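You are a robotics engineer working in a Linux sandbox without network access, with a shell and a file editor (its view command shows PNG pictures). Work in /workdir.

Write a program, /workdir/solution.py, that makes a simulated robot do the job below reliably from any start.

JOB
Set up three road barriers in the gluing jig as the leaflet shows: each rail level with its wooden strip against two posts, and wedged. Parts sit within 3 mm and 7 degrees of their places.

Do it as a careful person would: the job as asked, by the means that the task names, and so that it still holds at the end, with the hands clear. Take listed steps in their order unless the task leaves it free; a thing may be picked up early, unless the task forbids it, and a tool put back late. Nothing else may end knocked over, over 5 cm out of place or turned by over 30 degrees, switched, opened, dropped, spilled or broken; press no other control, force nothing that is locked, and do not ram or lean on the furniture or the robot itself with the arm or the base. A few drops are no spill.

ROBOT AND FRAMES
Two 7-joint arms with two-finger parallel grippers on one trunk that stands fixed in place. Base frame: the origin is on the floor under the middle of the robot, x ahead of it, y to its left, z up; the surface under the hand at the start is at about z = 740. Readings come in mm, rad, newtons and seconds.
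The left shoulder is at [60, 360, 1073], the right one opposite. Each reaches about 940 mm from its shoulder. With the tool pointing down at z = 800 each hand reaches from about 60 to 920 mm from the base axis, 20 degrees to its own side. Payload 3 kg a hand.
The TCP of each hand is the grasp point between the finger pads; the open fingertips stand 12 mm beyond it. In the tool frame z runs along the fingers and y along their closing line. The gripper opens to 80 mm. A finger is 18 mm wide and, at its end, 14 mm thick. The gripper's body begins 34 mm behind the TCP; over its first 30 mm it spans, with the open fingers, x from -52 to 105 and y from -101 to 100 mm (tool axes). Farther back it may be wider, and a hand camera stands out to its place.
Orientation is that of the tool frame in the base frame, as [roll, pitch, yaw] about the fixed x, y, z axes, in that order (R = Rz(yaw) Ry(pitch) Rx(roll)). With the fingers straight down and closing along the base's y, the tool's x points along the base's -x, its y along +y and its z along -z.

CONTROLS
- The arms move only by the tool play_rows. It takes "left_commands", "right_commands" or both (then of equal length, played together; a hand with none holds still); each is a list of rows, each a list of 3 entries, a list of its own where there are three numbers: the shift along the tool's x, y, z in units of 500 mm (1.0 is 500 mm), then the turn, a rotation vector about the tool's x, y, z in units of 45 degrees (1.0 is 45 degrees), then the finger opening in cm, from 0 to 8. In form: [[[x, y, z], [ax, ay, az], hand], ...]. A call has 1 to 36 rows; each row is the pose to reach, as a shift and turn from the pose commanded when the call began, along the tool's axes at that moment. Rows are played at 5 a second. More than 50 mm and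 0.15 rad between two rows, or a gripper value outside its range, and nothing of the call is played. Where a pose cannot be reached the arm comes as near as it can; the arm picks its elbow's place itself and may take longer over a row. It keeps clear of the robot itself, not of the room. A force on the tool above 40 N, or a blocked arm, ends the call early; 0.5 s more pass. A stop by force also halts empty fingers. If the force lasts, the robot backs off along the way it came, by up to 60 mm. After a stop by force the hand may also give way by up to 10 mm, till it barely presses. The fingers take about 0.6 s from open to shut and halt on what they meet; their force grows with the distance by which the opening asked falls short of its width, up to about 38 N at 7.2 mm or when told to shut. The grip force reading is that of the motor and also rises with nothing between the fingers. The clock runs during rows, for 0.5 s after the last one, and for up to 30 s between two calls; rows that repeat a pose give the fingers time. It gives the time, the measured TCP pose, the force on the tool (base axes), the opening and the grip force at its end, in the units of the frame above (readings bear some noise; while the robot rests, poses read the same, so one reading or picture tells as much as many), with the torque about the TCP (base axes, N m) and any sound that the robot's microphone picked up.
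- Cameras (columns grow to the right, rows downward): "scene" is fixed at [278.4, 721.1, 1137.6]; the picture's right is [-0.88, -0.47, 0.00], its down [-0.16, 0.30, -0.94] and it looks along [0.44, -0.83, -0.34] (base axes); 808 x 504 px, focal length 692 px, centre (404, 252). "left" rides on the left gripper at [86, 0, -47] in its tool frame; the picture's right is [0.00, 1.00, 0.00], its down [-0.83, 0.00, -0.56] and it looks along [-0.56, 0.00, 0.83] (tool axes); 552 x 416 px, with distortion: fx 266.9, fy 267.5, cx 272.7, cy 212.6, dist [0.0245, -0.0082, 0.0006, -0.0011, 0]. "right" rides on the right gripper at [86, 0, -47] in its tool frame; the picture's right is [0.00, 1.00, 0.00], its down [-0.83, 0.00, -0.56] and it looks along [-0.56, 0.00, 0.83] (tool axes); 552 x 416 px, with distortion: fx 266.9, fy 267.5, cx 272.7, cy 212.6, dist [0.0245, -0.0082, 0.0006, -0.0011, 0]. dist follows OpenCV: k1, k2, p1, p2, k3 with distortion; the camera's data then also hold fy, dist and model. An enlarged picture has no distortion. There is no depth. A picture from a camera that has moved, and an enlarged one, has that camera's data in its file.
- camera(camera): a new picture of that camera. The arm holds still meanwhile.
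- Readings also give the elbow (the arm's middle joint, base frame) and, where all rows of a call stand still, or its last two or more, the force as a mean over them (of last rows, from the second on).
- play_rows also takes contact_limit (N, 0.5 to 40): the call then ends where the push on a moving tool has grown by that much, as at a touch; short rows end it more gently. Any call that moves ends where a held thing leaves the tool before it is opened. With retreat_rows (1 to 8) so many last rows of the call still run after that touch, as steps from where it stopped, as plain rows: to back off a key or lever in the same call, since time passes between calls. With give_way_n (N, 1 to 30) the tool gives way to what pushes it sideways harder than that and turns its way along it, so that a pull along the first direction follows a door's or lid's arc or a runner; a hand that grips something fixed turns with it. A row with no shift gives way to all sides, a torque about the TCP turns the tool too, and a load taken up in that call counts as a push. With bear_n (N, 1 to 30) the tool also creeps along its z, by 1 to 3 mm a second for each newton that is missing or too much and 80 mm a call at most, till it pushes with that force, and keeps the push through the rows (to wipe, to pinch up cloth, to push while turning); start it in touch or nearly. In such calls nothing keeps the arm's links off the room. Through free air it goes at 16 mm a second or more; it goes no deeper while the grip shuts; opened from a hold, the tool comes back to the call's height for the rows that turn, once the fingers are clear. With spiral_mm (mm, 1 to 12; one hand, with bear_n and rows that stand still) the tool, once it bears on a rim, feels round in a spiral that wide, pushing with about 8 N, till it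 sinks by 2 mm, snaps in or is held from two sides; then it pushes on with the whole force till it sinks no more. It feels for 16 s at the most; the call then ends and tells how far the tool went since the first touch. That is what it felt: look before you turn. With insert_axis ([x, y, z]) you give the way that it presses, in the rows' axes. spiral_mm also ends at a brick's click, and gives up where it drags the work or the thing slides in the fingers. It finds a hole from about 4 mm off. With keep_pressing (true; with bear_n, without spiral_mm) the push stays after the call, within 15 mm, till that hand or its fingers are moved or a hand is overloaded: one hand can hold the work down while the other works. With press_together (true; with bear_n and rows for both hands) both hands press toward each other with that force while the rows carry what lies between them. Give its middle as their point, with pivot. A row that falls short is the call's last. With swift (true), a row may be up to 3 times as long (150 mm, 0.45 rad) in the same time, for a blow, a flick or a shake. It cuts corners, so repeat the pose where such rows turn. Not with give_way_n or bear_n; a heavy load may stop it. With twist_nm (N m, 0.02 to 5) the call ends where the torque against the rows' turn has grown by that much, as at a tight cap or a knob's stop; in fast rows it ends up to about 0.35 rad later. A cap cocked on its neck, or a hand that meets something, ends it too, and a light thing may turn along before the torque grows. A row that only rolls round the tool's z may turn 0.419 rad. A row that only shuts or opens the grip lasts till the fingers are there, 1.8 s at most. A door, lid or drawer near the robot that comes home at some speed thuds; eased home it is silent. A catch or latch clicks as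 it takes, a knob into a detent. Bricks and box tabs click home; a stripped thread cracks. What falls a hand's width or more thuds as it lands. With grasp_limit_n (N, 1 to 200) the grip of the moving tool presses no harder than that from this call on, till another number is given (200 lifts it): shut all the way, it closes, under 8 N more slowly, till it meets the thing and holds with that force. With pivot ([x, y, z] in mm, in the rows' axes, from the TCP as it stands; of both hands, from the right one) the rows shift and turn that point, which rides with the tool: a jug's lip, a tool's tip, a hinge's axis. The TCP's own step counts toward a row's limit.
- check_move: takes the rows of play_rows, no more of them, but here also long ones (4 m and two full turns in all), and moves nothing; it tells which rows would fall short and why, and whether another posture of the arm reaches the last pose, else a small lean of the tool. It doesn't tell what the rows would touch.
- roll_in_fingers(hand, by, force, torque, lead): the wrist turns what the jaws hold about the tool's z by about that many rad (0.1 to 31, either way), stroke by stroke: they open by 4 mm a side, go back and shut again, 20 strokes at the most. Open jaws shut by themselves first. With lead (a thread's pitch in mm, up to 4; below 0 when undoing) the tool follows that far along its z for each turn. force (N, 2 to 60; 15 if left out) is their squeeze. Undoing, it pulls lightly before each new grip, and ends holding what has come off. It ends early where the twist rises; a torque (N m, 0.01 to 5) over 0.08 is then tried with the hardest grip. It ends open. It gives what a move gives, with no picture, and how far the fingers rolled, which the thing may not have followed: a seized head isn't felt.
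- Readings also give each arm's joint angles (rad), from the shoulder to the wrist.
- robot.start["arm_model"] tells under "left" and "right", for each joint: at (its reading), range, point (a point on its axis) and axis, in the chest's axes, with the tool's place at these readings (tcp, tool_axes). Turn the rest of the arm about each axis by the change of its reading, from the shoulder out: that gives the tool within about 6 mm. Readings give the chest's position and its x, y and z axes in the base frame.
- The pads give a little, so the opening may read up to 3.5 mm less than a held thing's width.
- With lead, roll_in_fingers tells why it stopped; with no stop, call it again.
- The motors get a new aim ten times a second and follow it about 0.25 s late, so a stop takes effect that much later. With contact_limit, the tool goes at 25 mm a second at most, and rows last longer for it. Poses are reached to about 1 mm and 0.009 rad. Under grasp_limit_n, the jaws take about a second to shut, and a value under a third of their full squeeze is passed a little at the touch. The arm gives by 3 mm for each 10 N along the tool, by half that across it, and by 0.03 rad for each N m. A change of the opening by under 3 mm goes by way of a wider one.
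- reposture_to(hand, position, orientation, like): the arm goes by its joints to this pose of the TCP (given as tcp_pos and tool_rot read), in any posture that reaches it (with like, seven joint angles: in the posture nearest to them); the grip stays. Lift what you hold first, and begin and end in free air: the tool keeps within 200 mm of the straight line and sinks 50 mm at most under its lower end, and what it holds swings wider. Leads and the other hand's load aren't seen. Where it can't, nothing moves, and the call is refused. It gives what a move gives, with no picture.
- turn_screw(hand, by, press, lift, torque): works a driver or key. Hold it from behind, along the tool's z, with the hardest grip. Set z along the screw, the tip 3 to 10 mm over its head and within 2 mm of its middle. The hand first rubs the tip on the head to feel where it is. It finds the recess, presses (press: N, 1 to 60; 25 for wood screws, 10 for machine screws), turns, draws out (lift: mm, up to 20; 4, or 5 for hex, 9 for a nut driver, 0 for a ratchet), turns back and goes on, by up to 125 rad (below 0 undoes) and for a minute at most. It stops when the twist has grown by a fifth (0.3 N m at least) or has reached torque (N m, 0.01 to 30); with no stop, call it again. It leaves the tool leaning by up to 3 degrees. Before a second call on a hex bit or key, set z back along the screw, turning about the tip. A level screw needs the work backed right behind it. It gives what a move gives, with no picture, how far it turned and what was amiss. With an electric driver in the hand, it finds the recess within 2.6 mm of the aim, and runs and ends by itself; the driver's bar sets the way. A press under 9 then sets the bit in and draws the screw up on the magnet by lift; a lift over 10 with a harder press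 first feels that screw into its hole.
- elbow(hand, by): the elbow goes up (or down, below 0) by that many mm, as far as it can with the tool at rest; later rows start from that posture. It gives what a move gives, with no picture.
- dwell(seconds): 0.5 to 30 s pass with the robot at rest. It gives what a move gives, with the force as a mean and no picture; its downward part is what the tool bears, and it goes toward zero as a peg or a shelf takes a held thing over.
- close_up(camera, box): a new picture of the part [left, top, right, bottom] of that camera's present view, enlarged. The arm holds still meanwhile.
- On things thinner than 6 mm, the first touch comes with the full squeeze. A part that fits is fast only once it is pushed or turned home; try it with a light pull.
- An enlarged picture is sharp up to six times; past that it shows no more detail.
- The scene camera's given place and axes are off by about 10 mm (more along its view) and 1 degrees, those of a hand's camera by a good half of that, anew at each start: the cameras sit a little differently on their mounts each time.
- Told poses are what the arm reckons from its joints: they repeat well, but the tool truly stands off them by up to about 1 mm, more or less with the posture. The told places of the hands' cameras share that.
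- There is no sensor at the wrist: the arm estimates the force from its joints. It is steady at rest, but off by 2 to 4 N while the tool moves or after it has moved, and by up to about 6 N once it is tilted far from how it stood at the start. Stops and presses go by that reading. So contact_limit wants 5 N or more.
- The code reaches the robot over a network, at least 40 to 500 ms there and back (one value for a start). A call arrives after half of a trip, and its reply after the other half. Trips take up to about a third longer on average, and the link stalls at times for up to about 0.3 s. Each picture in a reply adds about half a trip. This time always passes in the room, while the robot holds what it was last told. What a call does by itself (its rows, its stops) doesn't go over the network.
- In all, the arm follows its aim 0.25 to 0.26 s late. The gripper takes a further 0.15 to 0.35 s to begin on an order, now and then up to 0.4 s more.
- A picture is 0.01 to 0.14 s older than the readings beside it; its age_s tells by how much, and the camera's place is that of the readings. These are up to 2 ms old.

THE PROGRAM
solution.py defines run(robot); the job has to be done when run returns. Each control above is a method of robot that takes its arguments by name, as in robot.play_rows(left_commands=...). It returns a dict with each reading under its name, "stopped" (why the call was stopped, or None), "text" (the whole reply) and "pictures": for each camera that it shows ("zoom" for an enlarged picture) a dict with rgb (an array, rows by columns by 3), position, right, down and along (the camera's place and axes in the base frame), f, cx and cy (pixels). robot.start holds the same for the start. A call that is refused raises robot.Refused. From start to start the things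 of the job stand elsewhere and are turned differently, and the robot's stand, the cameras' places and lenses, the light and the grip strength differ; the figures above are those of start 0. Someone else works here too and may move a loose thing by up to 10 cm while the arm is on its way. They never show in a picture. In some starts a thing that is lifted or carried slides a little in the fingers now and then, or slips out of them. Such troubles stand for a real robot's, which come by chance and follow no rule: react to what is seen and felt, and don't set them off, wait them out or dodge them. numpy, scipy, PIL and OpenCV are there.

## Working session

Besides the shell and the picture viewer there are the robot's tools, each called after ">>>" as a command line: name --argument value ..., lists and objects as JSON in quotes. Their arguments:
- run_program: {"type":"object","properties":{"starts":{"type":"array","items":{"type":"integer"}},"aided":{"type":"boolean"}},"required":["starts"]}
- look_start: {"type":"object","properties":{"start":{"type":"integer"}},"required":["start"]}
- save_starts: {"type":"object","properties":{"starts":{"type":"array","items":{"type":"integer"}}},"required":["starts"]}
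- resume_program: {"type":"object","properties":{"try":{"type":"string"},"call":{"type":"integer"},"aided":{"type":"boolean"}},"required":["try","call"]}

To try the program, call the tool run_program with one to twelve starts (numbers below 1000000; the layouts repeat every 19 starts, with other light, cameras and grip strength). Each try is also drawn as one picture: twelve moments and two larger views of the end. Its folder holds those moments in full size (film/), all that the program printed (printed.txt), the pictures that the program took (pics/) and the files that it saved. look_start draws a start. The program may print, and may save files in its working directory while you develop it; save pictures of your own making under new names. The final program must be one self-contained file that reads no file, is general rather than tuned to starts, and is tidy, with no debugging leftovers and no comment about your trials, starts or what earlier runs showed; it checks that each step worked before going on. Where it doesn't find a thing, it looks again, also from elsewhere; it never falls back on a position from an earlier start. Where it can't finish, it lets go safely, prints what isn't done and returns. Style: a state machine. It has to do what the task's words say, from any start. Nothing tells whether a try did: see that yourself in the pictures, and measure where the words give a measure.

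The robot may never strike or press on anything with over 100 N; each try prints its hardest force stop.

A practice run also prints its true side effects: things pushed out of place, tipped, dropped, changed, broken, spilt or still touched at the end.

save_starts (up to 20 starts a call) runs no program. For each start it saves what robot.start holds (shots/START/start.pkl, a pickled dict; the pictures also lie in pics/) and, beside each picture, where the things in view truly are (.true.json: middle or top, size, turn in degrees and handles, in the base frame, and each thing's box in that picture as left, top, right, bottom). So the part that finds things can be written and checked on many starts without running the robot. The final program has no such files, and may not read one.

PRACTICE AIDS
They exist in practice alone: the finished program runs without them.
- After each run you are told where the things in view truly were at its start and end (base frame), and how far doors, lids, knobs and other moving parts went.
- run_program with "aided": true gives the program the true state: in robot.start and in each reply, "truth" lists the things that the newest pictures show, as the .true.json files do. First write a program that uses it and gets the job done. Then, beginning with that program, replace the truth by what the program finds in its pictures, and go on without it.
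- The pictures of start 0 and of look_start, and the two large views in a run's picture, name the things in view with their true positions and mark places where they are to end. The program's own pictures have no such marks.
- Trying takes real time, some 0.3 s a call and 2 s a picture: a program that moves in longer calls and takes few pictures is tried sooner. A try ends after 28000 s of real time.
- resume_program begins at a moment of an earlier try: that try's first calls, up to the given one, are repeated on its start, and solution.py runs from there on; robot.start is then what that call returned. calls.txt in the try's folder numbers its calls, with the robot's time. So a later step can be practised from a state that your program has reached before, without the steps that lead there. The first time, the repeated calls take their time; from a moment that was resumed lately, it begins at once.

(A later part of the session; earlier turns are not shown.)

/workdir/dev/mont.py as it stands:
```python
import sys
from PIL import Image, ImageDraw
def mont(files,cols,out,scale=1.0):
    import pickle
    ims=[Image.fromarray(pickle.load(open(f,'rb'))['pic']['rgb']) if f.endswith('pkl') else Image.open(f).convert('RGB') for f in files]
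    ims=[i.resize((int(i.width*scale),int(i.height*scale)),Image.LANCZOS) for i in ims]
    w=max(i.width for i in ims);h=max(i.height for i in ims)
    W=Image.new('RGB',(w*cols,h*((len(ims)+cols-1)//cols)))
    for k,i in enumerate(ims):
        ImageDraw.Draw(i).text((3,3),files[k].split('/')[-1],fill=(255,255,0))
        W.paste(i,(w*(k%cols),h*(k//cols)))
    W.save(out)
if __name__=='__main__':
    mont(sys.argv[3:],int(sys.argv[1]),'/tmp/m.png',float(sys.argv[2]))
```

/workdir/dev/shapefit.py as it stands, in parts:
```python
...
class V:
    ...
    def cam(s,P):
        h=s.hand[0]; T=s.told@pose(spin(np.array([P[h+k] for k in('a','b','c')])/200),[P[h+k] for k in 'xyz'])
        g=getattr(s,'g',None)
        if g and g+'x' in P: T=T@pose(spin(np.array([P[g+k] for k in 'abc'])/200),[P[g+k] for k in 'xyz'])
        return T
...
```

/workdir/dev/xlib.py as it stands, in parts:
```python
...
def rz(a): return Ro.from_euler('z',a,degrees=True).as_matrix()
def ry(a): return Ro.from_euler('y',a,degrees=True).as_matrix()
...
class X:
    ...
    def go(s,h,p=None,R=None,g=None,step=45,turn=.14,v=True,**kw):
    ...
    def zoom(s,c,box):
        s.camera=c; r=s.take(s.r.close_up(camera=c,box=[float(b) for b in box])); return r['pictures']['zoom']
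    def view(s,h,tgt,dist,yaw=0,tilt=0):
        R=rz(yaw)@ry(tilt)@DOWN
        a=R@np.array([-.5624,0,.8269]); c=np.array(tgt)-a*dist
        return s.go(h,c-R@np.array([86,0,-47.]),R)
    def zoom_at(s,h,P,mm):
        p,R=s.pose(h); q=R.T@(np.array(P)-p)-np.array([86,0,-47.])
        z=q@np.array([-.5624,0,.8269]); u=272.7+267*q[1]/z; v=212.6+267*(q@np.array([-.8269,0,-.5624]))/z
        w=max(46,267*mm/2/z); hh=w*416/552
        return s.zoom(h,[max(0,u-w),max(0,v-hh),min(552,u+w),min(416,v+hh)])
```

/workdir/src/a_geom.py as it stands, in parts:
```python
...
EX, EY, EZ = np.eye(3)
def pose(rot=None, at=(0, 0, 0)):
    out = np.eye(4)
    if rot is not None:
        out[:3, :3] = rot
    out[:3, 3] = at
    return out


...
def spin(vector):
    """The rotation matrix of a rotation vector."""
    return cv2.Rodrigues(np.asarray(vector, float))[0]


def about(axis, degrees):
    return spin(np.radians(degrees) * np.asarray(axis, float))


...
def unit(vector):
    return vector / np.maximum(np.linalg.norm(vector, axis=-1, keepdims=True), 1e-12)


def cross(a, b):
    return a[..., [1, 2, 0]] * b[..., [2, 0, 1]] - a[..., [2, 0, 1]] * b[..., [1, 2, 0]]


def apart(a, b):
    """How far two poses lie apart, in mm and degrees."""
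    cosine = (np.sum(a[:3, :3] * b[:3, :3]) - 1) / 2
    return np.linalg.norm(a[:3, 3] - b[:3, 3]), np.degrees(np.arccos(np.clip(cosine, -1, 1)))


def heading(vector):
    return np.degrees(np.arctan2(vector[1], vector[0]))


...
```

View /tmp/m.png

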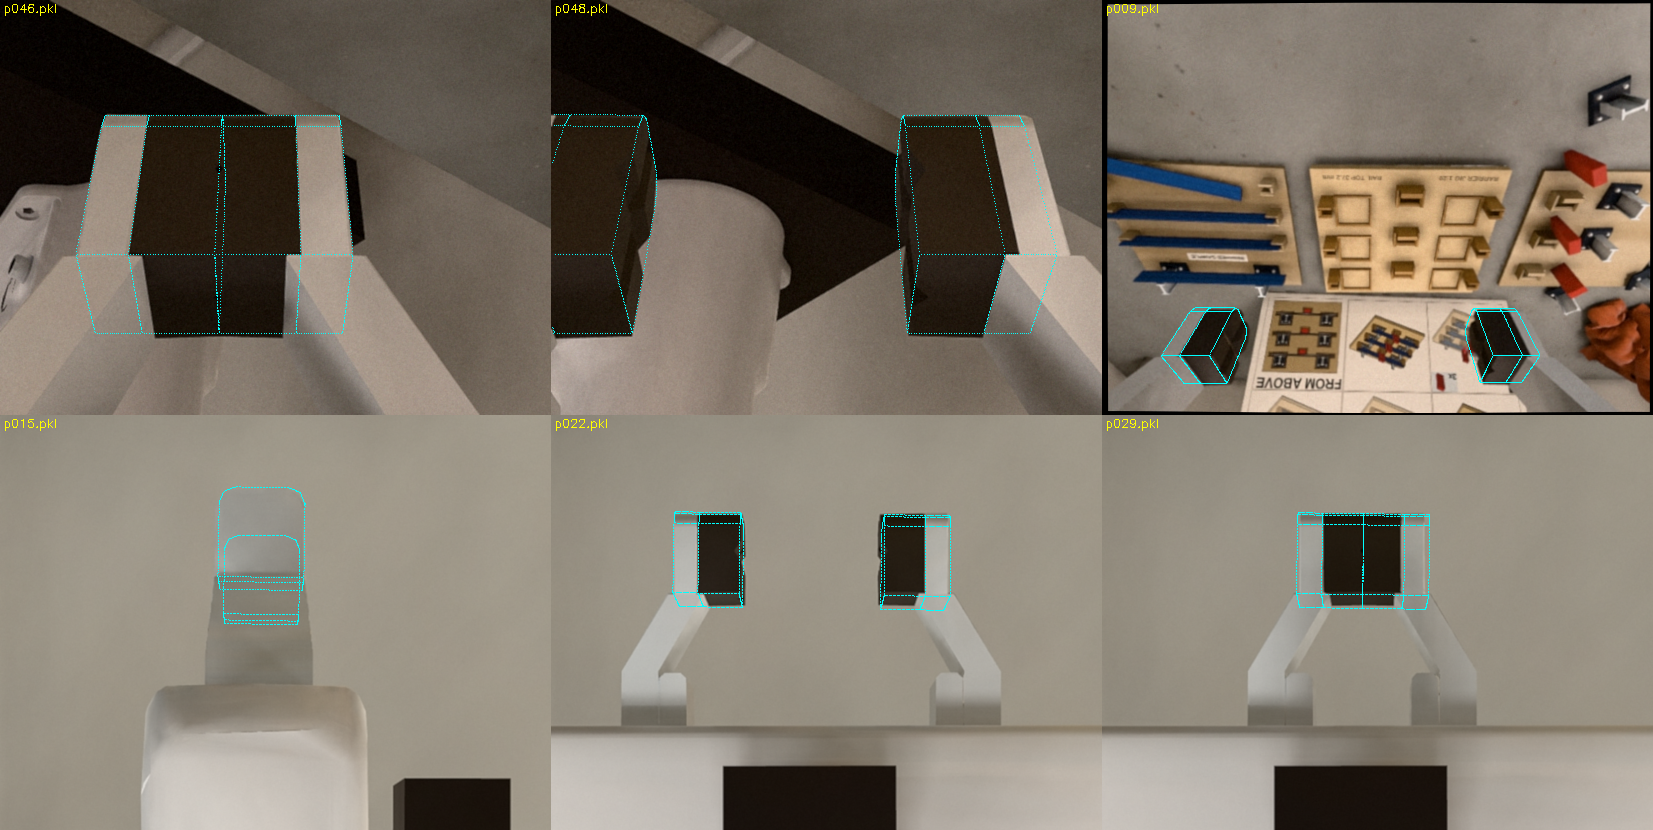

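```bash
cd /workdir; df -h . /tmp | cat
cat > src/d_arms.py <<'EOF'
# ---------------------------------------------------------------- arms

HANDS = ("left", "right")
OTHER = {"left": "right", "right": "left"}
SIDE = {"left": 1, "right": -1}
DOWN = np.diag([-1.0, 1.0, -1.0])
OPEN = 80.0


class Trouble(Exception):
    """A step did not work out; the state machine looks again and goes on from what it sees."""


def tool_pose(at, yaw=0.0, lean=(0, 0, 0)):
    """Fingers down, turned by yaw, then leant by a level rotation vector (degrees)."""
    return pose(spin(np.radians(lean)) @ about(EZ, yaw) @ DOWN, at)


def lean_and_yaw(tools):
    """The inverse of tool_pose for a stack of poses."""
    x, z = tools[:, :3, 0], tools[:, :3, 2]
    lean = unit(cross(-EZ, z)) * np.arccos(np.clip(-z[:, 2:], -1, 1))
    level = Rotation.from_rotvec(-lean).apply(np.array(x))
    return np.degrees(lean), np.degrees(np.arctan2(-level[:, 1], -level[:, 0]))


class Chain:
    """The kinematics of one arm with its elbow up."""

    RESERVE = np.array([0.15, 0.15, 0.0, 0.2, 0.2, 0.2, 0.3])
    LEAST_ELBOW_BEND, LEAST_WRIST_BEND = 0.72, 0.3

    def __init__(self, model, chest, side):
        self.side = side
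        self.rest = np.array(model["at"])
        self.points = np.array(model["point"]) + chest
        self.axes = unit(np.array(model["axis"]))
        self.tool = pose(np.array(model["tool_axes"]).T, np.array(model["tcp"]) + chest)
        self.low, self.high = np.array(model["range"]).T + [self.RESERVE, -self.RESERVE]
        self.low[3], self.low[5] = self.LEAST_ELBOW_BEND, self.LEAST_WRIST_BEND

    def bearing(self, tools):
        return heading((tools[:, :3, 3] - self.points[0]).T)

    def unwound(self, tools):
        """Lean and yaw, with the yaw taken on the turn that the last joint can make."""
        lean, yaw = lean_and_yaw(tools)
        middle = self.bearing(tools) + self.side * np.degrees(self.low[6] + self.high[6]) / 2
        return lean, middle + (yaw - middle + 180) % 360 - 180

    def forward(self, joints):
        count = len(joints)
        rot, at = np.tile(np.eye(3), (count, 1, 1)), np.zeros((count, 3))
        points, axes = np.zeros((2, count, 7, 3))
        for k, (point, axis) in enumerate(zip(self.points, self.axes)):
            points[:, k], axes[:, k] = rot @ point + at, rot @ axis
            angle = (joints[:, k] - self.rest[k])[:, None, None]
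            skew = cross(np.eye(3), axis)
            rot = rot @ (np.eye(3) + np.sin(angle) * skew + (1 - np.cos(angle)) * (skew @ skew))
            at = points[:, k] - rot @ point
        return rot @ self.tool[:3, :3], rot @ self.tool[:3, 3] + at, points, axes

    def solve(self, tools):
        """For a stack of tool poses: the joint angles, and which poses are well in reach."""
        tools = np.asarray(tools).reshape(-1, 4, 4)
        bearing = self.bearing(tools)
        joints = np.tile([0.0, 0.6, 0.0, 1.8, 0.0, 1.0, 0.0], (len(tools), 1))
        joints[:, 0] = -self.side * np.radians(bearing)
        joints[:, 6] = self.side * np.radians(self.unwound(tools)[1] - bearing)
        for _ in range(22):
            rot, at, points, axes = self.forward(joints)
            error = np.hstack([(tools[:, :3, 3] - at) / 400,
                               cross(rot.transpose(0, 2, 1), tools[:, :3, :3].transpose(0, 2, 1)).sum(1) / 2])
            jacobian = np.concatenate([cross(axes, at[:, None] - points) / 400, axes], axis=2)
            jacobian[:, 2] = 0
            normal = jacobian @ jacobian.transpose(0, 2, 1) + 1e-3 * np.eye(7)
            step = np.linalg.solve(normal, jacobian @ error[..., None])[..., 0]
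            step /= np.maximum(1, np.abs(step).max(1, keepdims=True) / 0.4)
            joints = np.clip(joints + step, self.low, self.high)
        return joints, np.linalg.norm(error, axis=1) < 2e-3

    def forearm(self, joints):
        """Points along the wrist and forearm, for a stack of postures."""
        points = self.forward(np.atleast_2d(joints))[2]
        shares = np.linspace(0, 1, 7)[None, :, None]
        return np.concatenate([points[:, [4]] * (1 - shares) + points[:, [3]] * shares,
                               points[:, [6]]], axis=1)

    def between(self, start, end, step=40.0, turn=7.0):
        """Evenly spaced poses after start, up to end."""
        lean, yaw = self.unwound(np.array([start, end]))
        swing = np.hypot(yaw[1] - yaw[0], np.linalg.norm(lean[1] - lean[0]))
        count = int(max(apart(start, end)[0] / step, swing / turn)) + 1
        return [tool_pose(*(a + (b - a) * k / count for a, b in ((start[:3, 3], end[:3, 3]), yaw, lean)))
                for k in range(1, count + 1)]


EOF
cat > /tmp/t.py <<'EOF'
import pickle,time
exec(open('src/a_geom.py').read()); exec(open('src/d_arms.py').read())
np.set_printoptions(suppress=True,precision=3,linewidth=200)
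st=pickle.load(open('shots/4/start.pkl','rb'))
C={h:Chain(st['arm_model'][h],st['chest position'],SIDE[h]) for h in HANDS}
L=pickle.load(open('runs/004_start4/log.pkl','rb'))
for n in(1,6,11,16,21,26,62,67,72,77,82,87,92):
    d=L[n]; h='right' if n<60 else 'left'; T=pose(Rotation.from_euler('xyz',d[h+'_tool_rot']).as_matrix(),d[h+'_tcp_pos'])
    q=np.array([d[h+'_joint angles']]); r,a,_,_=C[h].forward(q); j,ok=C[h].solve(T)
    print(h,np.round(apart(pose(r[0],a[0]),T),2),q[0],j[0],ok)
for h in HANDS:
  for lean in (0,15,30):
    Ts=np.array([tool_pose((60+r,360*SIDE[h],790),0,(0,-lean,0)) for r in range(200,1000,5)]); t=time.time(); j,ok=C[h].solve(Ts); print(lean,Ts[ok][[0,-1],0,3]-60,time.time()-t)
import glob
M=[]
for f in glob.glob('runs/00[45]*/p*.pkl'):
    d=pickle.load(open(f,'rb')); p,R=d['pose']; c=d['pic']
    if 'dist' in c: M.append(np.r_[R.T@(c['position']-p),R.T@c['along']*100])
for s in range(9):
  st=pickle.load(open(f'shots/{s}/start.pkl','rb'))
  for h in HANDS:
    c=st['pictures'][h]; R=Rotation.from_euler('xyz',st[h+'_tool_rot']).as_matrix(); M.append(np.r_[R.T@(c['position']-st[h+'_tcp_pos']),R.T@c['along']*100])
print(np.mean(M,0),np.std(M,0),len(M))
EOF
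python3 /tmp/t.py
cat dev/xlib.py > solution.py; cat >> solution.py <<'EOF'
def run(robot):
    x=X(robot); t0=time.time()
    T=robot.start['truth']; J=np.array([t for t in T if t['name']=='gluing jig'][0]['centre'])
    for h,s in(('left',1),('right',-1)): x.go(h,[400,330*s,1030],rz(-45*s)@DOWN,v=False)
    for h,s in(('left',1),('right',-1)):
        x.go(h,v=False); x.cam(h); x.zoom(h,[50,295,170,400]); x.zoom(h,[370,295,490,400])
        x.go(h,g=2,v=False); x.go(h,v=False); x.zoom(h,[175,280,370,415]); x.go(h,g=8,v=False); x.zoom_at(h,J,330)
        for y in(340*s,60*s-20):
            R=ry(15)@DOWN; x.go(h,np.array([560,y,1060])-R@[86,0,-47.],R,v=False); x.cam(h)
            if abs(y)<100: x.zoom_at(h,J,370)
            for t in T:
                c=np.array(t['centre'])
                if t['name'].split()[-1] in('post','wedge','rail') and c[1]*s>0 and abs(c[1]-y)<260:
                    try: x.zoom_at(h,c,280 if 'rail' in t['name'] else 125)
                    except Exception as e: print(e)
        for yaw,tilt,d in((-85*s,-5,300),(-45*s,-20,330),(-10*s if s>0 else -30,-10,300)):
            x.view(h,J+(-40,40*s,0),d,yaw,tilt,); x.go(h,v=False); x.zoom_at(h,J,350)
        x.go(h,[400,330*s,1030],rz(-45*s)@DOWN,v=False)
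    print(time.time()-t0)
EOF
sed -i "s/print(s.n,h,'go'.*/print(s.n,h,np.round(pm-p,1))/" solution.py
```

```text
Filesystem      Size  Used Avail Use% Mounted on
/dev/vda        252G  1.5G   80G   2% /
/dev/vda        252G  1.5G   80G   2% /
right [0.31 0.12] [0.3   0.833 0.152 1.295 0.122 1.562 0.398] [0.407 0.828 0.    1.292 0.218 1.574 0.344] [ True]
right [1.  0.2] [ 0.429  0.248  0.12   2.208 -0.052  0.682  0.592] [ 0.55   0.247  0.     2.207 -0.005  0.683  0.558] [ True]
right [0.5  0.06] [ 0.744  0.154 -0.183  2.508 -1.094  0.232  1.616] [ 0.559  0.151  0.     2.504 -1.131  0.3    1.638] [False]
right [0.97 0.14] [ 0.026  0.272  0.347  2.215 -0.141  0.677 -1.009] [ 0.375  0.257  0.     2.217  0.007  0.672 -1.113] [ True]
right [0.14 0.06] [-0.394  0.264  0.585  2.37   0.592  0.51  -1.829] [ 0.195  0.225  0.     2.347  0.806  0.596 -1.971] [ True]
right [0.84 0.1 ] [ 0.908  0.489 -0.295  1.876  0.192  0.81   1.998] [0.635 0.468 0.    1.879 0.002 0.8   1.777] [False]
left [0.59 0.  ] [ 0.304  0.201  0.089  2.32  -0.035  0.625  0.419] [ 0.394  0.198  0.     2.321 -0.004  0.626  0.397] [ True]
left [0.47 0.  ] [0.208 0.749 0.103 1.445 0.098 1.522 0.269] [0.287 0.745 0.    1.445 0.158 1.528 0.232] [ True]
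left [0.28 0.  ] [ 1.574  0.302 -0.862  2.78   0.546 -0.26   0.223] [ 0.352  0.105  0.     2.585 -1.74   0.3    1.777] [False]
left [0.48 0.  ] [-1.309  1.108  1.286  2.271 -0.843  0.731 -1.066] [ 0.051  0.3    0.     2.271  0.844  0.734 -2.21 ] [ True]
left [0.14 0.  ] [-0.888  0.62   1.222  2.244 -0.824  0.845 -0.168] [ 0.323  0.215  0.     2.3   -0.005  0.624 -0.722] [ True]
left [0.19 0.1 ] [-0.415  0.415  0.855  2.189 -0.475  0.73   1.813] [0.435 0.272 0.    2.208 0.003 0.663 1.485] [ True]
left [1.2 0. ] [ 1.012  0.206 -0.407  2.466 -1.014  0.466  2.065] [ 0.608  0.19   0.     2.455 -1.103  0.531  1.777] [False]
0 [470. 795.] 0.02355194091796875
15 [690. 840.] 0.023672819137573242
30 [840. 875.] 0.024559974670410156
0 [470. 795.] 0.024911165237426758
15 [690. 840.] 0.024826526641845703
30 [840. 875.] 0.023786544799804688
[ 85.653   0.105 -47.743 -56.235   0.043  82.691] [0.473 0.391 0.344 0.133 0.164 0.093] 49
```

>>> run_program --starts '[0,1,2,3,4,5,6,7,8]' --aided true

```text
start 0: the program ran to its end; ended at 75 s after 68 calls; force stops 0; side effects: none; picture: runs/006_start0/film.png
truly, at the start (base frame, mm): gluing jig middle [740.0, -120.0, 763.0], turned -90.0 degrees; large barrier post middle [602.0, 284.0, 759.0], turned -3.0 degrees; large barrier post middle [654.0, 135.0, 767.0], turned 52.0 degrees; large barrier rail middle [612.0, -476.0, 743.0], turned 88.0 degrees; red wedge middle [673.0, 80.0, 774.0], turned -90.0 degrees; large barrier post middle [819.0, 334.0, 759.0], turned 165.0 degrees; large barrier post middle [740.0, 153.0, 767.0], turned -88.0 degrees; large barrier rail middle [679.0, -441.0, 751.0], turned 89.0 degrees; red wedge middle [738.0, 80.0, 774.0], turned -89.0 degrees; large barrier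 post middle [815.0, 257.0, 767.0], turned 85.0 degrees; large barrier post middle [810.0, 153.0, 767.0], turned -94.0 degrees; large barrier rail middle [747.0, -397.0, 764.0], turned -91.0 degrees; red wedge middle [756.0, 83.0, 774.0], turned -82.0 degrees; green rag middle [727.0, 426.0, 761.0], its own corners [[732.0, 486.0, 742.0], [645.0, 451.0, 742.0], [802.0, 447.0, 764.0], [829.0, 438.0, 741.0]], 24% lying open; post board middle [740.0, 155.0, 755.0], turned -90.0 degrees; rail board middle [742.0, -396.0, 754.0], turned -91.0 degrees
truly, at the end (base frame, mm): gluing jig middle [740.0, -120.0, 763.0], turned -90.0 degrees; large barrier post middle [602.0, 284.0, 759.0], turned -3.0 degrees; large barrier post middle [654.0, 135.0, 767.0], turned 52.0 degrees; large barrier rail middle [612.0, -476.0, 743.0], turned 88.0 degrees; red wedge middle [673.0, 80.0, 774.0], turned -90.0 degrees; large barrier post middle [819.0, 334.0, 759.0], turned 165.0 degrees; large barrier post middle [740.0, 153.0, 767.0], turned -88.0 degrees; large barrier rail middle [679.0, -441.0, 751.0], turned 89.0 degrees; red wedge middle [738.0, 80.0, 774.0], turned -89.0 degrees; large barrier post middle [815.0, 257.0, 767.0], turned 85.0 degrees; large barrier post middle [810.0, 153.0, 767.0], turned -94.0 degrees; large barrier rail middle [747.0, -397.0, 764.0], turned -91.0 degrees; red wedge middle [756.0, 83.0, 774.0], turned -82.0 degrees; green rag middle [727.0, 426.0, 761.0], its own corners [[732.0, 486.0, 742.0], [645.0, 451.0, 742.0], [802.0, 447.0, 764.0], [829.0, 438.0, 741.0]], 24% lying open; rail board middle [742.0, -396.0, 754.0], turned -91.0 degrees
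32 left [-0.3 -0.3  0.2]
35 left [-0.5  0.3  0.5]
38 left [ 0.1  0.7 -0.1]
59 right [0.  0.1 0.2]
62 right [-0.1  0.3 -0.3]
65 right [-0.1 -0.3  0.1]
56.212690591812134

start 1: the program ran to its end; ended at 58 s after 69 calls; force stops 0; side effects: none; picture: runs/006_start1/film.png
truly, at the start (base frame, mm): gluing jig middle [740.0, -70.0, 763.0], turned -90.0 degrees; large barrier post middle [568.0, 366.0, 759.0], turned 122.0 degrees; large barrier post middle [599.0, 215.0, 759.0], turned -17.0 degrees; large barrier rail middle [556.0, -260.0, 743.0], turned 78.0 degrees; red wedge middle [644.0, 115.0, 774.0], turned 44.0 degrees; large barrier post middle [697.0, 381.0, 759.0], turned 157.0 degrees; large barrier post middle [740.0, 203.0, 767.0], turned -88.0 degrees; large barrier rail middle [697.0, -352.0, 764.0], turned -80.0 degrees; red wedge middle [710.0, 140.0, 774.0], turned -145.0 degrees; large barrier post middle [776.0, 382.0, 759.0], turned -31.0 degrees; large barrier post middle [797.0, 196.0, 767.0], turned -173.0 degrees; large barrier rail middle [741.0, -344.0, 764.0], turned -80.0 degrees; red wedge middle [828.0, 134.0, 774.0], turned -98.0 degrees; rail board middle [737.0, -345.0, 754.0], turned -80.0 degrees; finished sample barrier middle [813.0, -332.0, 767.0], turned -80.0 degrees; post board middle [740.0, 205.0, 755.0], turned -90.0 degrees
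truly, at the end (base frame, mm): gluing jig middle [740.0, -70.0, 763.0], turned -90.0 degrees; large barrier post middle [568.0, 366.0, 759.0], turned 122.0 degrees; large barrier post middle [599.0, 215.0, 759.0], turned -17.0 degrees; large barrier rail middle [556.0, -260.0, 743.0], turned 78.0 degrees; red wedge middle [644.0, 115.0, 774.0], turned 44.0 degrees; large barrier post middle [697.0, 381.0, 759.0], turned 157.0 degrees; large barrier post middle [740.0, 203.0, 767.0], turned -88.0 degrees; large barrier rail middle [697.0, -352.0, 764.0], turned -80.0 degrees; red wedge middle [710.0, 140.0, 774.0], turned -145.0 degrees; large barrier post middle [776.0, 382.0, 759.0], turned -31.0 degrees; large barrier post middle [797.0, 196.0, 767.0], turned -173.0 degrees; large barrier rail middle [741.0, -344.0, 764.0], turned -80.0 degrees; red wedge middle [828.0, 134.0, 774.0], turned -98.0 degrees; rail board middle [737.0, -345.0, 754.0], turned -80.0 degrees; green rag middle [727.0, 476.0, 761.0], its own corners [[731.0, 537.0, 742.0], [645.0, 501.0, 742.0], [801.0, 497.0, 764.0], [829.0, 489.0, 741.0]], 24% lying open
32 left [ 0.  -0.   0.2]
35 left [ 0.2  0.1 -0.1]
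38 left [-0.5  0.2 -0.3]
60 right [0.3 0.2 0.1]
63 right [-0.1  0.   0.5]
66 right [-0.1 -0.4  0.5]
56.209736824035645

start 2: the program ran to its end; ended at 53 s after 67 calls; force stops 0; side effects: none; picture: runs/006_start2/film.png
truly, at the start (base frame, mm): gluing jig middle [690.0, -70.0, 763.0], turned -90.0 degrees; large barrier post middle [610.0, 311.0, 767.0], turned 10.0 degrees; large barrier post middle [575.0, 242.0, 765.0], turned -138.0 degrees; large barrier rail middle [563.0, -363.0, 748.0], turned 102.0 degrees; red wedge middle [565.0, 69.0, 747.0], turned 78.0 degrees; large barrier post middle [680.0, 322.0, 765.0], turned 31.0 degrees; large barrier post middle [690.0, 203.0, 767.0], turned -88.0 degrees; large barrier rail middle [649.0, -372.0, 764.0], turned -86.0 degrees; red wedge middle [665.0, 141.0, 774.0], turned -99.0 degrees; large barrier post middle [790.0, 359.0, 759.0], turned -102.0 degrees; large barrier post middle [831.0, 202.0, 759.0], turned -48.0 degrees; large barrier rail middle [694.0, -369.0, 764.0], turned -86.0 degrees; red wedge middle [731.0, 120.0, 774.0], turned 127.0 degrees; post board middle [690.0, 205.0, 755.0], turned -90.0 degrees; finished sample barrier middle [767.0, -364.0, 767.0], turned -86.0 degrees; rail board middle [689.0, -369.0, 754.0], turned -86.0 degrees
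truly, at the end (base frame, mm): gluing jig middle [690.0, -70.0, 763.0], turned -90.0 degrees; large barrier post middle [610.0, 311.0, 767.0], turned 10.0 degrees; large barrier post middle [575.0, 242.0, 765.0], turned -138.0 degrees; large barrier rail middle [563.0, -363.0, 748.0], turned 102.0 degrees; red wedge middle [565.0, 69.0, 747.0], turned 78.0 degrees; large barrier post middle [680.0, 322.0, 765.0], turned 31.0 degrees; large barrier post middle [690.0, 203.0, 767.0], turned -88.0 degrees; large barrier rail middle [649.0, -372.0, 764.0], turned -86.0 degrees; red wedge middle [665.0, 141.0, 774.0], turned -99.0 degrees; large barrier post middle [790.0, 359.0, 759.0], turned -102.0 degrees; large barrier post middle [831.0, 202.0, 759.0], turned -48.0 degrees; large barrier rail middle [694.0, -369.0, 764.0], turned -86.0 degrees; red wedge middle [731.0, 120.0, 774.0], turned 127.0 degrees; rail board middle [689.0, -369.0, 754.0], turned -86.0 degrees; green rag middle [677.0, 476.0, 761.0], its own corners [[681.0, 537.0, 742.0], [595.0, 501.0, 742.0], [751.0, 497.0, 764.0], [779.0, 489.0, 741.0]], 24% lying open; post board middle [690.0, 205.0, 755.0], turned -90.0 degrees
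31 left [-0.7 -0.2  0. ]
34 left [-0.5 -0.2  0.4]
37 left [-0.8 -0.4  0.3]
58 right [-0.4  0.4  0.3]
61 right [-0.3  0.6  0.2]
64 right [0.6 0.3 0.4]
53.07498121261597

start 3: the program ran to its end; ended at 53 s after 70 calls; force stops 0; side effects: none; picture: runs/006_start3/film.png
truly, at the start (base frame, mm): gluing jig middle [649.0, -67.0, 763.0], turned -94.0 degrees; large barrier post middle [483.0, 293.0, 759.0], turned -51.0 degrees; large barrier post middle [514.0, 212.0, 763.0], turned 115.0 degrees; large barrier rail middle [457.0, -323.0, 743.0], turned 126.0 degrees; red wedge middle [461.0, 181.0, 766.0], turned -44.0 degrees; large barrier post middle [629.0, 362.0, 759.0], turned 108.0 degrees; large barrier post middle [640.0, 203.0, 767.0], turned -88.0 degrees; large barrier rail middle [603.0, -376.0, 764.0], turned -94.0 degrees; red wedge middle [677.0, 112.0, 774.0], turned 104.0 degrees; large barrier post middle [747.0, 332.0, 763.0], turned -130.0 degrees; large barrier post middle [727.0, 189.0, 767.0], turned 112.0 degrees; large barrier rail middle [648.0, -379.0, 764.0], turned -94.0 degrees; red wedge middle [788.0, 134.0, 745.0], turned 108.0 degrees; post board middle [640.0, 205.0, 755.0], turned -90.0 degrees; green rag middle [627.0, 476.0, 761.0], its own corners [[631.0, 537.0, 742.0], [545.0, 501.0, 742.0], [701.0, 497.0, 764.0], [729.0, 489.0, 741.0]], 24% lying open; rail board middle [643.0, -379.0, 754.0], turned -94.0 degrees
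truly, at the end (base frame, mm): gluing jig middle [649.0, -67.0, 763.0], turned -94.0 degrees; large barrier post middle [483.0, 293.0, 759.0], turned -51.0 degrees; large barrier post middle [514.0, 212.0, 763.0], turned 115.0 degrees; large barrier rail middle [457.0, -323.0, 743.0], turned 126.0 degrees; red wedge middle [461.0, 181.0, 766.0], turned -44.0 degrees; large barrier post middle [629.0, 362.0, 759.0], turned 108.0 degrees; large barrier post middle [640.0, 203.0, 767.0], turned -88.0 degrees; large barrier rail middle [603.0, -376.0, 764.0], turned -94.0 degrees; red wedge middle [677.0, 112.0, 774.0], turned 104.0 degrees; large barrier post middle [747.0, 332.0, 763.0], turned -130.0 degrees; large barrier post middle [727.0, 189.0, 767.0], turned 112.0 degrees; large barrier rail middle [648.0, -379.0, 764.0], turned -94.0 degrees; red wedge middle [788.0, 134.0, 745.0], turned 108.0 degrees; rail board middle [643.0, -379.0, 754.0], turned -94.0 degrees; green rag middle [627.0, 476.0, 761.0], its own corners [[631.0, 537.0, 742.0], [545.0, 501.0, 742.0], [701.0, 497.0, 764.0], [729.0, 489.0, 741.0]], 24% lying open; post board middle [640.0, 205.0, 755.0], turned -90.0 degrees
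33 left [-0.3 -0.1  0.4]
36 left [ 0.  -0.3  0.5]
39 left [-0.3  0.1  0.3]
61 right [ 0.   0.  -0.1]
64 right [-0.1  0.6 -0.6]
67 right [-0.   0.5 -0.2]
49.64480400085449

start 4: the program ran to its end; ended at 69 s after 69 calls; force stops 0; side effects: none; picture: runs/006_start4/film.png
truly, at the start (base frame, mm): gluing jig middle [640.0, -70.0, 763.0], turned -90.0 degrees; large barrier post middle [456.0, 138.0, 759.0], turned 26.0 degrees; large barrier post middle [570.0, 203.0, 767.0], turned -93.0 degrees; large barrier rail middle [541.0, -382.0, 751.0], turned -105.0 degrees; red wedge middle [520.0, 125.0, 766.0], turned -150.0 degrees; large barrier post middle [699.0, 389.0, 759.0], turned -23.0 degrees; large barrier post middle [640.0, 203.0, 767.0], turned -88.0 degrees; large barrier rail middle [595.0, -345.0, 764.0], turned -92.0 degrees; red wedge middle [613.0, 134.0, 774.0], turned 24.0 degrees; large barrier post middle [724.0, 325.0, 765.0], turned 16.0 degrees; large barrier post middle [763.0, 208.0, 763.0], turned 52.0 degrees; large barrier rail middle [640.0, -347.0, 764.0], turned -92.0 degrees; red wedge middle [697.0, 175.0, 774.0], turned -42.0 degrees; post board middle [640.0, 205.0, 755.0], turned -90.0 degrees; barrier leaflet middle [872.0, -92.0, 873.0], turned -93.0 degrees; finished sample barrier middle [713.0, -349.0, 767.0], turned -92.0 degrees
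truly, at the end (base frame, mm): gluing jig middle [640.0, -70.0, 763.0], turned -90.0 degrees; large barrier post middle [456.0, 138.0, 759.0], turned 26.0 degrees; large barrier post middle [570.0, 203.0, 767.0], turned -93.0 degrees; large barrier rail middle [541.0, -382.0, 751.0], turned -105.0 degrees; red wedge middle [520.0, 125.0, 766.0], turned -150.0 degrees; large barrier post middle [699.0, 389.0, 759.0], turned -23.0 degrees; large barrier post middle [640.0, 203.0, 767.0], turned -88.0 degrees; large barrier rail middle [595.0, -345.0, 764.0], turned -92.0 degrees; red wedge middle [613.0, 134.0, 774.0], turned 24.0 degrees; large barrier post middle [724.0, 325.0, 765.0], turned 16.0 degrees; large barrier post middle [763.0, 208.0, 763.0], turned 52.0 degrees; large barrier rail middle [640.0, -347.0, 764.0], turned -92.0 degrees; red wedge middle [697.0, 175.0, 774.0], turned -42.0 degrees; rail board middle [635.0, -347.0, 754.0], turned -92.0 degrees; green rag middle [627.0, 476.0, 761.0], its own corners [[631.0, 537.0, 742.0], [545.0, 501.0, 742.0], [701.0, 497.0, 764.0], [729.0, 489.0, 741.0]], 24% lying open; post board middle [640.0, 205.0, 755.0], turned -90.0 degrees
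33 left [-0.1  0.1 -0.1]
36 left [-0.5 -0.3 -0.1]
39 left [ 0.2 -0.3 -0.5]
60 right [-0.4 -0.6 -0.5]
63 right [-0.5 -0.5 -0.4]
66 right [-0.8 -0.5  0. ]
55.67356824874878

start 5: the program ran to its end; ended at 79 s after 71 calls; force stops 0; side effects: none; picture: runs/006_start5/film.png
truly, at the start (base frame, mm): gluing jig middle [690.0, 30.0, 763.0], turned -90.0 degrees; large barrier post middle [530.0, 355.0, 759.0], turned 175.0 degrees; large barrier post middle [608.0, 290.0, 767.0], turned -30.0 degrees; large barrier rail middle [555.0, -203.0, 749.0], turned -54.0 degrees; red wedge middle [538.0, 186.0, 766.0], turned -81.0 degrees; large barrier post middle [697.0, 349.0, 767.0], turned -73.0 degrees; large barrier post middle [690.0, 286.0, 767.0], turned -85.0 degrees; large barrier rail middle [653.0, -250.0, 764.0], turned -91.0 degrees; red wedge middle [663.0, 199.0, 774.0], turned 102.0 degrees; large barrier post middle [756.0, 364.0, 767.0], turned -84.0 degrees; large barrier post middle [789.0, 270.0, 767.0], turned 157.0 degrees; large barrier rail middle [698.0, -251.0, 764.0], turned -91.0 degrees; red wedge middle [735.0, 182.0, 774.0], turned 83.0 degrees; post board middle [690.0, 288.0, 755.0], turned -87.0 degrees; rail board middle [693.0, -251.0, 754.0], turned -91.0 degrees; green rag middle [677.0, 576.0, 761.0], its own corners [[681.0, 637.0, 742.0], [595.0, 601.0, 742.0], [751.0, 597.0, 764.0], [779.0, 589.0, 741.0]], 24% lying open
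truly, at the end (base frame, mm): gluing jig middle [690.0, 30.0, 763.0], turned -90.0 degrees; large barrier post middle [530.0, 355.0, 759.0], turned 175.0 degrees; large barrier post middle [608.0, 290.0, 767.0], turned -30.0 degrees; large barrier rail middle [555.0, -203.0, 749.0], turned -54.0 degrees; red wedge middle [538.0, 186.0, 766.0], turned -81.0 degrees; large barrier post middle [697.0, 349.0, 767.0], turned -73.0 degrees; large barrier post middle [690.0, 286.0, 767.0], turned -85.0 degrees; large barrier rail middle [653.0, -250.0, 764.0], turned -91.0 degrees; red wedge middle [663.0, 199.0, 774.0], turned 102.0 degrees; large barrier post middle [756.0, 364.0, 767.0], turned -84.0 degrees; large barrier post middle [789.0, 270.0, 767.0], turned 157.0 degrees; large barrier rail middle [698.0, -251.0, 764.0], turned -91.0 degrees; red wedge middle [735.0, 182.0, 774.0], turned 83.0 degrees; post board middle [690.0, 288.0, 755.0], turned -87.0 degrees; rail board middle [693.0, -251.0, 754.0], turned -91.0 degrees
32 left [ 0.4 -0.2 -0.5]
35 left [ 0.3 -0.4  0. ]
38 left [-0.2  0.2 -0.3]
62 right [-0.4 -0.6  0.1]
65 right [-0.2 -0.4  0.2]
68 right [-0.6 -0.4 -0.5]
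55.46489071846008

start 6: the program ran to its end; ended at 62 s after 68 calls; force stops 0; side effects: none; picture: runs/006_start6/film.png
truly, at the start (base frame, mm): gluing jig middle [690.0, -70.0, 763.0], turned -90.0 degrees; large barrier post middle [465.0, 202.0, 759.0], turned 78.0 degrees; large barrier post middle [535.0, 133.0, 759.0], turned -67.0 degrees; large barrier rail middle [501.0, -343.0, 743.0], turned 37.0 degrees; red wedge middle [612.0, 73.0, 766.0], turned 6.0 degrees; large barrier post middle [697.0, 341.0, 763.0], turned 130.0 degrees; large barrier post middle [690.0, 203.0, 767.0], turned -88.0 degrees; large barrier rail middle [646.0, -355.0, 764.0], turned -100.0 degrees; red wedge middle [674.0, 82.0, 766.0], turned -2.0 degrees; large barrier post middle [769.0, 330.0, 764.0], turned 68.0 degrees; large barrier post middle [788.0, 208.0, 767.0], turned 79.0 degrees; large barrier rail middle [690.0, -363.0, 764.0], turned -100.0 degrees; red wedge middle [714.0, 110.0, 774.0], turned 36.0 degrees; rail board middle [685.0, -362.0, 754.0], turned -100.0 degrees; finished sample barrier middle [762.0, -376.0, 767.0], turned -100.0 degrees; post board middle [690.0, 205.0, 755.0], turned -90.0 degrees
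truly, at the end (base frame, mm): gluing jig middle [690.0, -70.0, 763.0], turned -90.0 degrees; large barrier post middle [465.0, 202.0, 759.0], turned 78.0 degrees; large barrier post middle [535.0, 133.0, 759.0], turned -67.0 degrees; large barrier rail middle [501.0, -343.0, 743.0], turned 37.0 degrees; red wedge middle [612.0, 73.0, 766.0], turned 6.0 degrees; large barrier post middle [697.0, 341.0, 763.0], turned 130.0 degrees; large barrier post middle [690.0, 203.0, 767.0], turned -88.0 degrees; large barrier rail middle [646.0, -355.0, 764.0], turned -100.0 degrees; red wedge middle [674.0, 82.0, 766.0], turned -2.0 degrees; large barrier post middle [769.0, 330.0, 764.0], turned 68.0 degrees; large barrier post middle [788.0, 208.0, 767.0], turned 79.0 degrees; large barrier rail middle [690.0, -363.0, 764.0], turned -100.0 degrees; red wedge middle [714.0, 110.0, 774.0], turned 36.0 degrees; rail board middle [685.0, -362.0, 754.0], turned -100.0 degrees; green rag middle [677.0, 476.0, 761.0], its own corners [[681.0, 537.0, 742.0], [595.0, 501.0, 742.0], [751.0, 497.0, 764.0], [779.0, 489.0, 741.0]], 24% lying open; post board middle [690.0, 205.0, 755.0], turned -90.0 degrees
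32 left [ 0.2 -0.4 -0.4]
35 left [ 0.6 -0.4 -0.3]
38 left [-0.3  0.4  0. ]
59 right [-0.3 -0.7  0. ]
62 right [0.  0.2 0.4]
65 right [ 0.1 -0.5 -0.1]
51.724947452545166

start 7: the program ran to its end; ended at 52 s after 73 calls; force stops 0; side effects: none; picture: runs/006_start7/film.png
truly, at the start (base frame, mm): gluing jig middle [640.0, -70.0, 763.0], turned -90.0 degrees; large barrier post middle [517.0, 271.0, 763.0], turned -93.0 degrees; large barrier post middle [460.0, 98.0, 759.0], turned -75.0 degrees; large barrier rail middle [462.0, -299.0, 743.0], turned 89.0 degrees; red wedge middle [590.0, 142.0, 774.0], turned -84.0 degrees; large barrier post middle [639.0, 313.0, 767.0], turned -129.0 degrees; large barrier post middle [640.0, 203.0, 767.0], turned -88.0 degrees; large barrier rail middle [600.0, -339.0, 764.0], turned -88.0 degrees; red wedge middle [670.0, 152.0, 774.0], turned 96.0 degrees; large barrier post middle [780.0, 220.0, 759.0], turned -3.0 degrees; large barrier post middle [710.0, 203.0, 767.0], turned -94.0 degrees; large barrier rail middle [645.0, -337.0, 764.0], turned -88.0 degrees; red wedge middle [743.0, 149.0, 774.0], turned -19.0 degrees; rail board middle [640.0, -337.0, 754.0], turned -88.0 degrees; post board middle [640.0, 205.0, 755.0], turned -90.0 degrees; finished sample barrier middle [718.0, -335.0, 767.0], turned -88.0 degrees
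truly, at the end (base frame, mm): gluing jig middle [640.0, -70.0, 763.0], turned -90.0 degrees; large barrier post middle [517.0, 271.0, 763.0], turned -93.0 degrees; large barrier post middle [460.0, 98.0, 759.0], turned -75.0 degrees; large barrier rail middle [462.0, -299.0, 743.0], turned 89.0 degrees; red wedge middle [590.0, 142.0, 774.0], turned -84.0 degrees; large barrier post middle [639.0, 313.0, 767.0], turned -129.0 degrees; large barrier post middle [640.0, 203.0, 767.0], turned -88.0 degrees; large barrier rail middle [600.0, -339.0, 764.0], turned -88.0 degrees; red wedge middle [670.0, 152.0, 774.0], turned 96.0 degrees; large barrier post middle [780.0, 220.0, 759.0], turned -3.0 degrees; large barrier post middle [710.0, 203.0, 767.0], turned -94.0 degrees; large barrier rail middle [645.0, -337.0, 764.0], turned -88.0 degrees; red wedge middle [743.0, 149.0, 774.0], turned -19.0 degrees; rail board middle [640.0, -337.0, 754.0], turned -88.0 degrees; green rag middle [627.0, 476.0, 761.0], its own corners [[631.0, 537.0, 742.0], [545.0, 501.0, 742.0], [701.0, 497.0, 764.0], [729.0, 489.0, 741.0]], 24% lying open; post board middle [640.0, 205.0, 755.0], turned -90.0 degrees
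34 left [-0.6 -0.6  0.2]
37 left [-0.1  0.5 -0.1]
40 left [-0.5  0.6  0. ]
64 right [ 0.  -0.1  0.1]
67 right [-0.6 -0.4  0.4]
70 right [-0.7 -0.6  0.3]
55.51690316200256

start 8: the program ran to its end; ended at 49 s after 69 calls; force stops 0; side effects: none; picture: runs/006_start8/film.png
truly, at the start (base frame, mm): gluing jig middle [640.0, -70.0, 763.0], turned -90.0 degrees; large barrier post middle [506.0, 349.0, 759.0], turned 82.0 degrees; large barrier post middle [570.0, 203.0, 767.0], turned -93.0 degrees; large barrier rail middle [477.0, -262.0, 743.0], turned -94.0 degrees; red wedge middle [573.0, 130.0, 774.0], turned -90.0 degrees; large barrier post middle [611.0, 382.0, 759.0], turned -137.0 degrees; large barrier post middle [645.0, 236.0, 767.0], turned 35.0 degrees; large barrier rail middle [603.0, -345.0, 764.0], turned -91.0 degrees; red wedge middle [638.0, 130.0, 774.0], turned -90.0 degrees; large barrier post middle [733.0, 376.0, 759.0], turned -34.0 degrees; large barrier post middle [775.0, 242.0, 759.0], turned -116.0 degrees; large barrier rail middle [648.0, -346.0, 764.0], turned -91.0 degrees; red wedge middle [774.0, 161.0, 766.0], turned -121.0 degrees; finished sample barrier middle [721.0, -347.0, 767.0], turned -91.0 degrees; rail board middle [643.0, -345.0, 754.0], turned -91.0 degrees; post board middle [640.0, 205.0, 755.0], turned -90.0 degrees
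truly, at the end (base frame, mm): gluing jig middle [640.0, -70.0, 763.0], turned -90.0 degrees; large barrier post middle [506.0, 349.0, 759.0], turned 82.0 degrees; large barrier post middle [570.0, 203.0, 767.0], turned -93.0 degrees; large barrier rail middle [477.0, -262.0, 743.0], turned -94.0 degrees; red wedge middle [573.0, 130.0, 774.0], turned -90.0 degrees; large barrier post middle [611.0, 382.0, 759.0], turned -137.0 degrees; large barrier post middle [645.0, 236.0, 767.0], turned 35.0 degrees; large barrier rail middle [603.0, -345.0, 764.0], turned -91.0 degrees; red wedge middle [638.0, 130.0, 774.0], turned -90.0 degrees; large barrier post middle [733.0, 376.0, 759.0], turned -34.0 degrees; large barrier post middle [775.0, 242.0, 759.0], turned -116.0 degrees; large barrier rail middle [648.0, -346.0, 764.0], turned -91.0 degrees; red wedge middle [774.0, 161.0, 766.0], turned -121.0 degrees; rail board middle [643.0, -345.0, 754.0], turned -91.0 degrees; green rag middle [627.0, 476.0, 761.0], its own corners [[631.0, 537.0, 742.0], [545.0, 501.0, 742.0], [701.0, 497.0, 764.0], [729.0, 489.0, 741.0]], 24% lying open; post board middle [640.0, 205.0, 755.0], turned -90.0 degrees
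32 left [-0.6 -0.  -0.1]
35 left [ 0.  -0.1  0.1]
38 left [-0.2 -0.3  0.4]
60 right [ 0.1 -0.2 -0.4]
63 right [-0.2  0.2 -0.4]
66 right [-0.  -0.6 -0.4]
51.70946145057678
```

```bash
cd /workdir; rm -f /tmp/m.png; python3 - <<'EOF'
import pickle,glob,sys
sys.path.insert(0,'dev')
from mont import mont
def full(s): return [f for f in sorted(glob.glob(f'runs/006_start{s}/p*.pkl')) if 'dist' in pickle.load(open(f,'rb'))['pic']]
a=full(0); b=full(3); c=full(5); print(a)
n=lambda f,k: f[:-7]+'%03d.pkl'%(int(f[-7:-4])+k)
mont([a[1],a[2],a[4],b[1],b[2],b[0],n(a[4],2),n(a[4],3),n(c[4],1)],3,'/tmp/m.png')
EOF
```

```text
['runs/006_start0/p004.pkl', 'runs/006_start0/p013.pkl', 'runs/006_start0/p022.pkl', 'runs/006_start0/p043.pkl', 'runs/006_start0/p052.pkl', 'runs/006_start0/p057.pkl']
```

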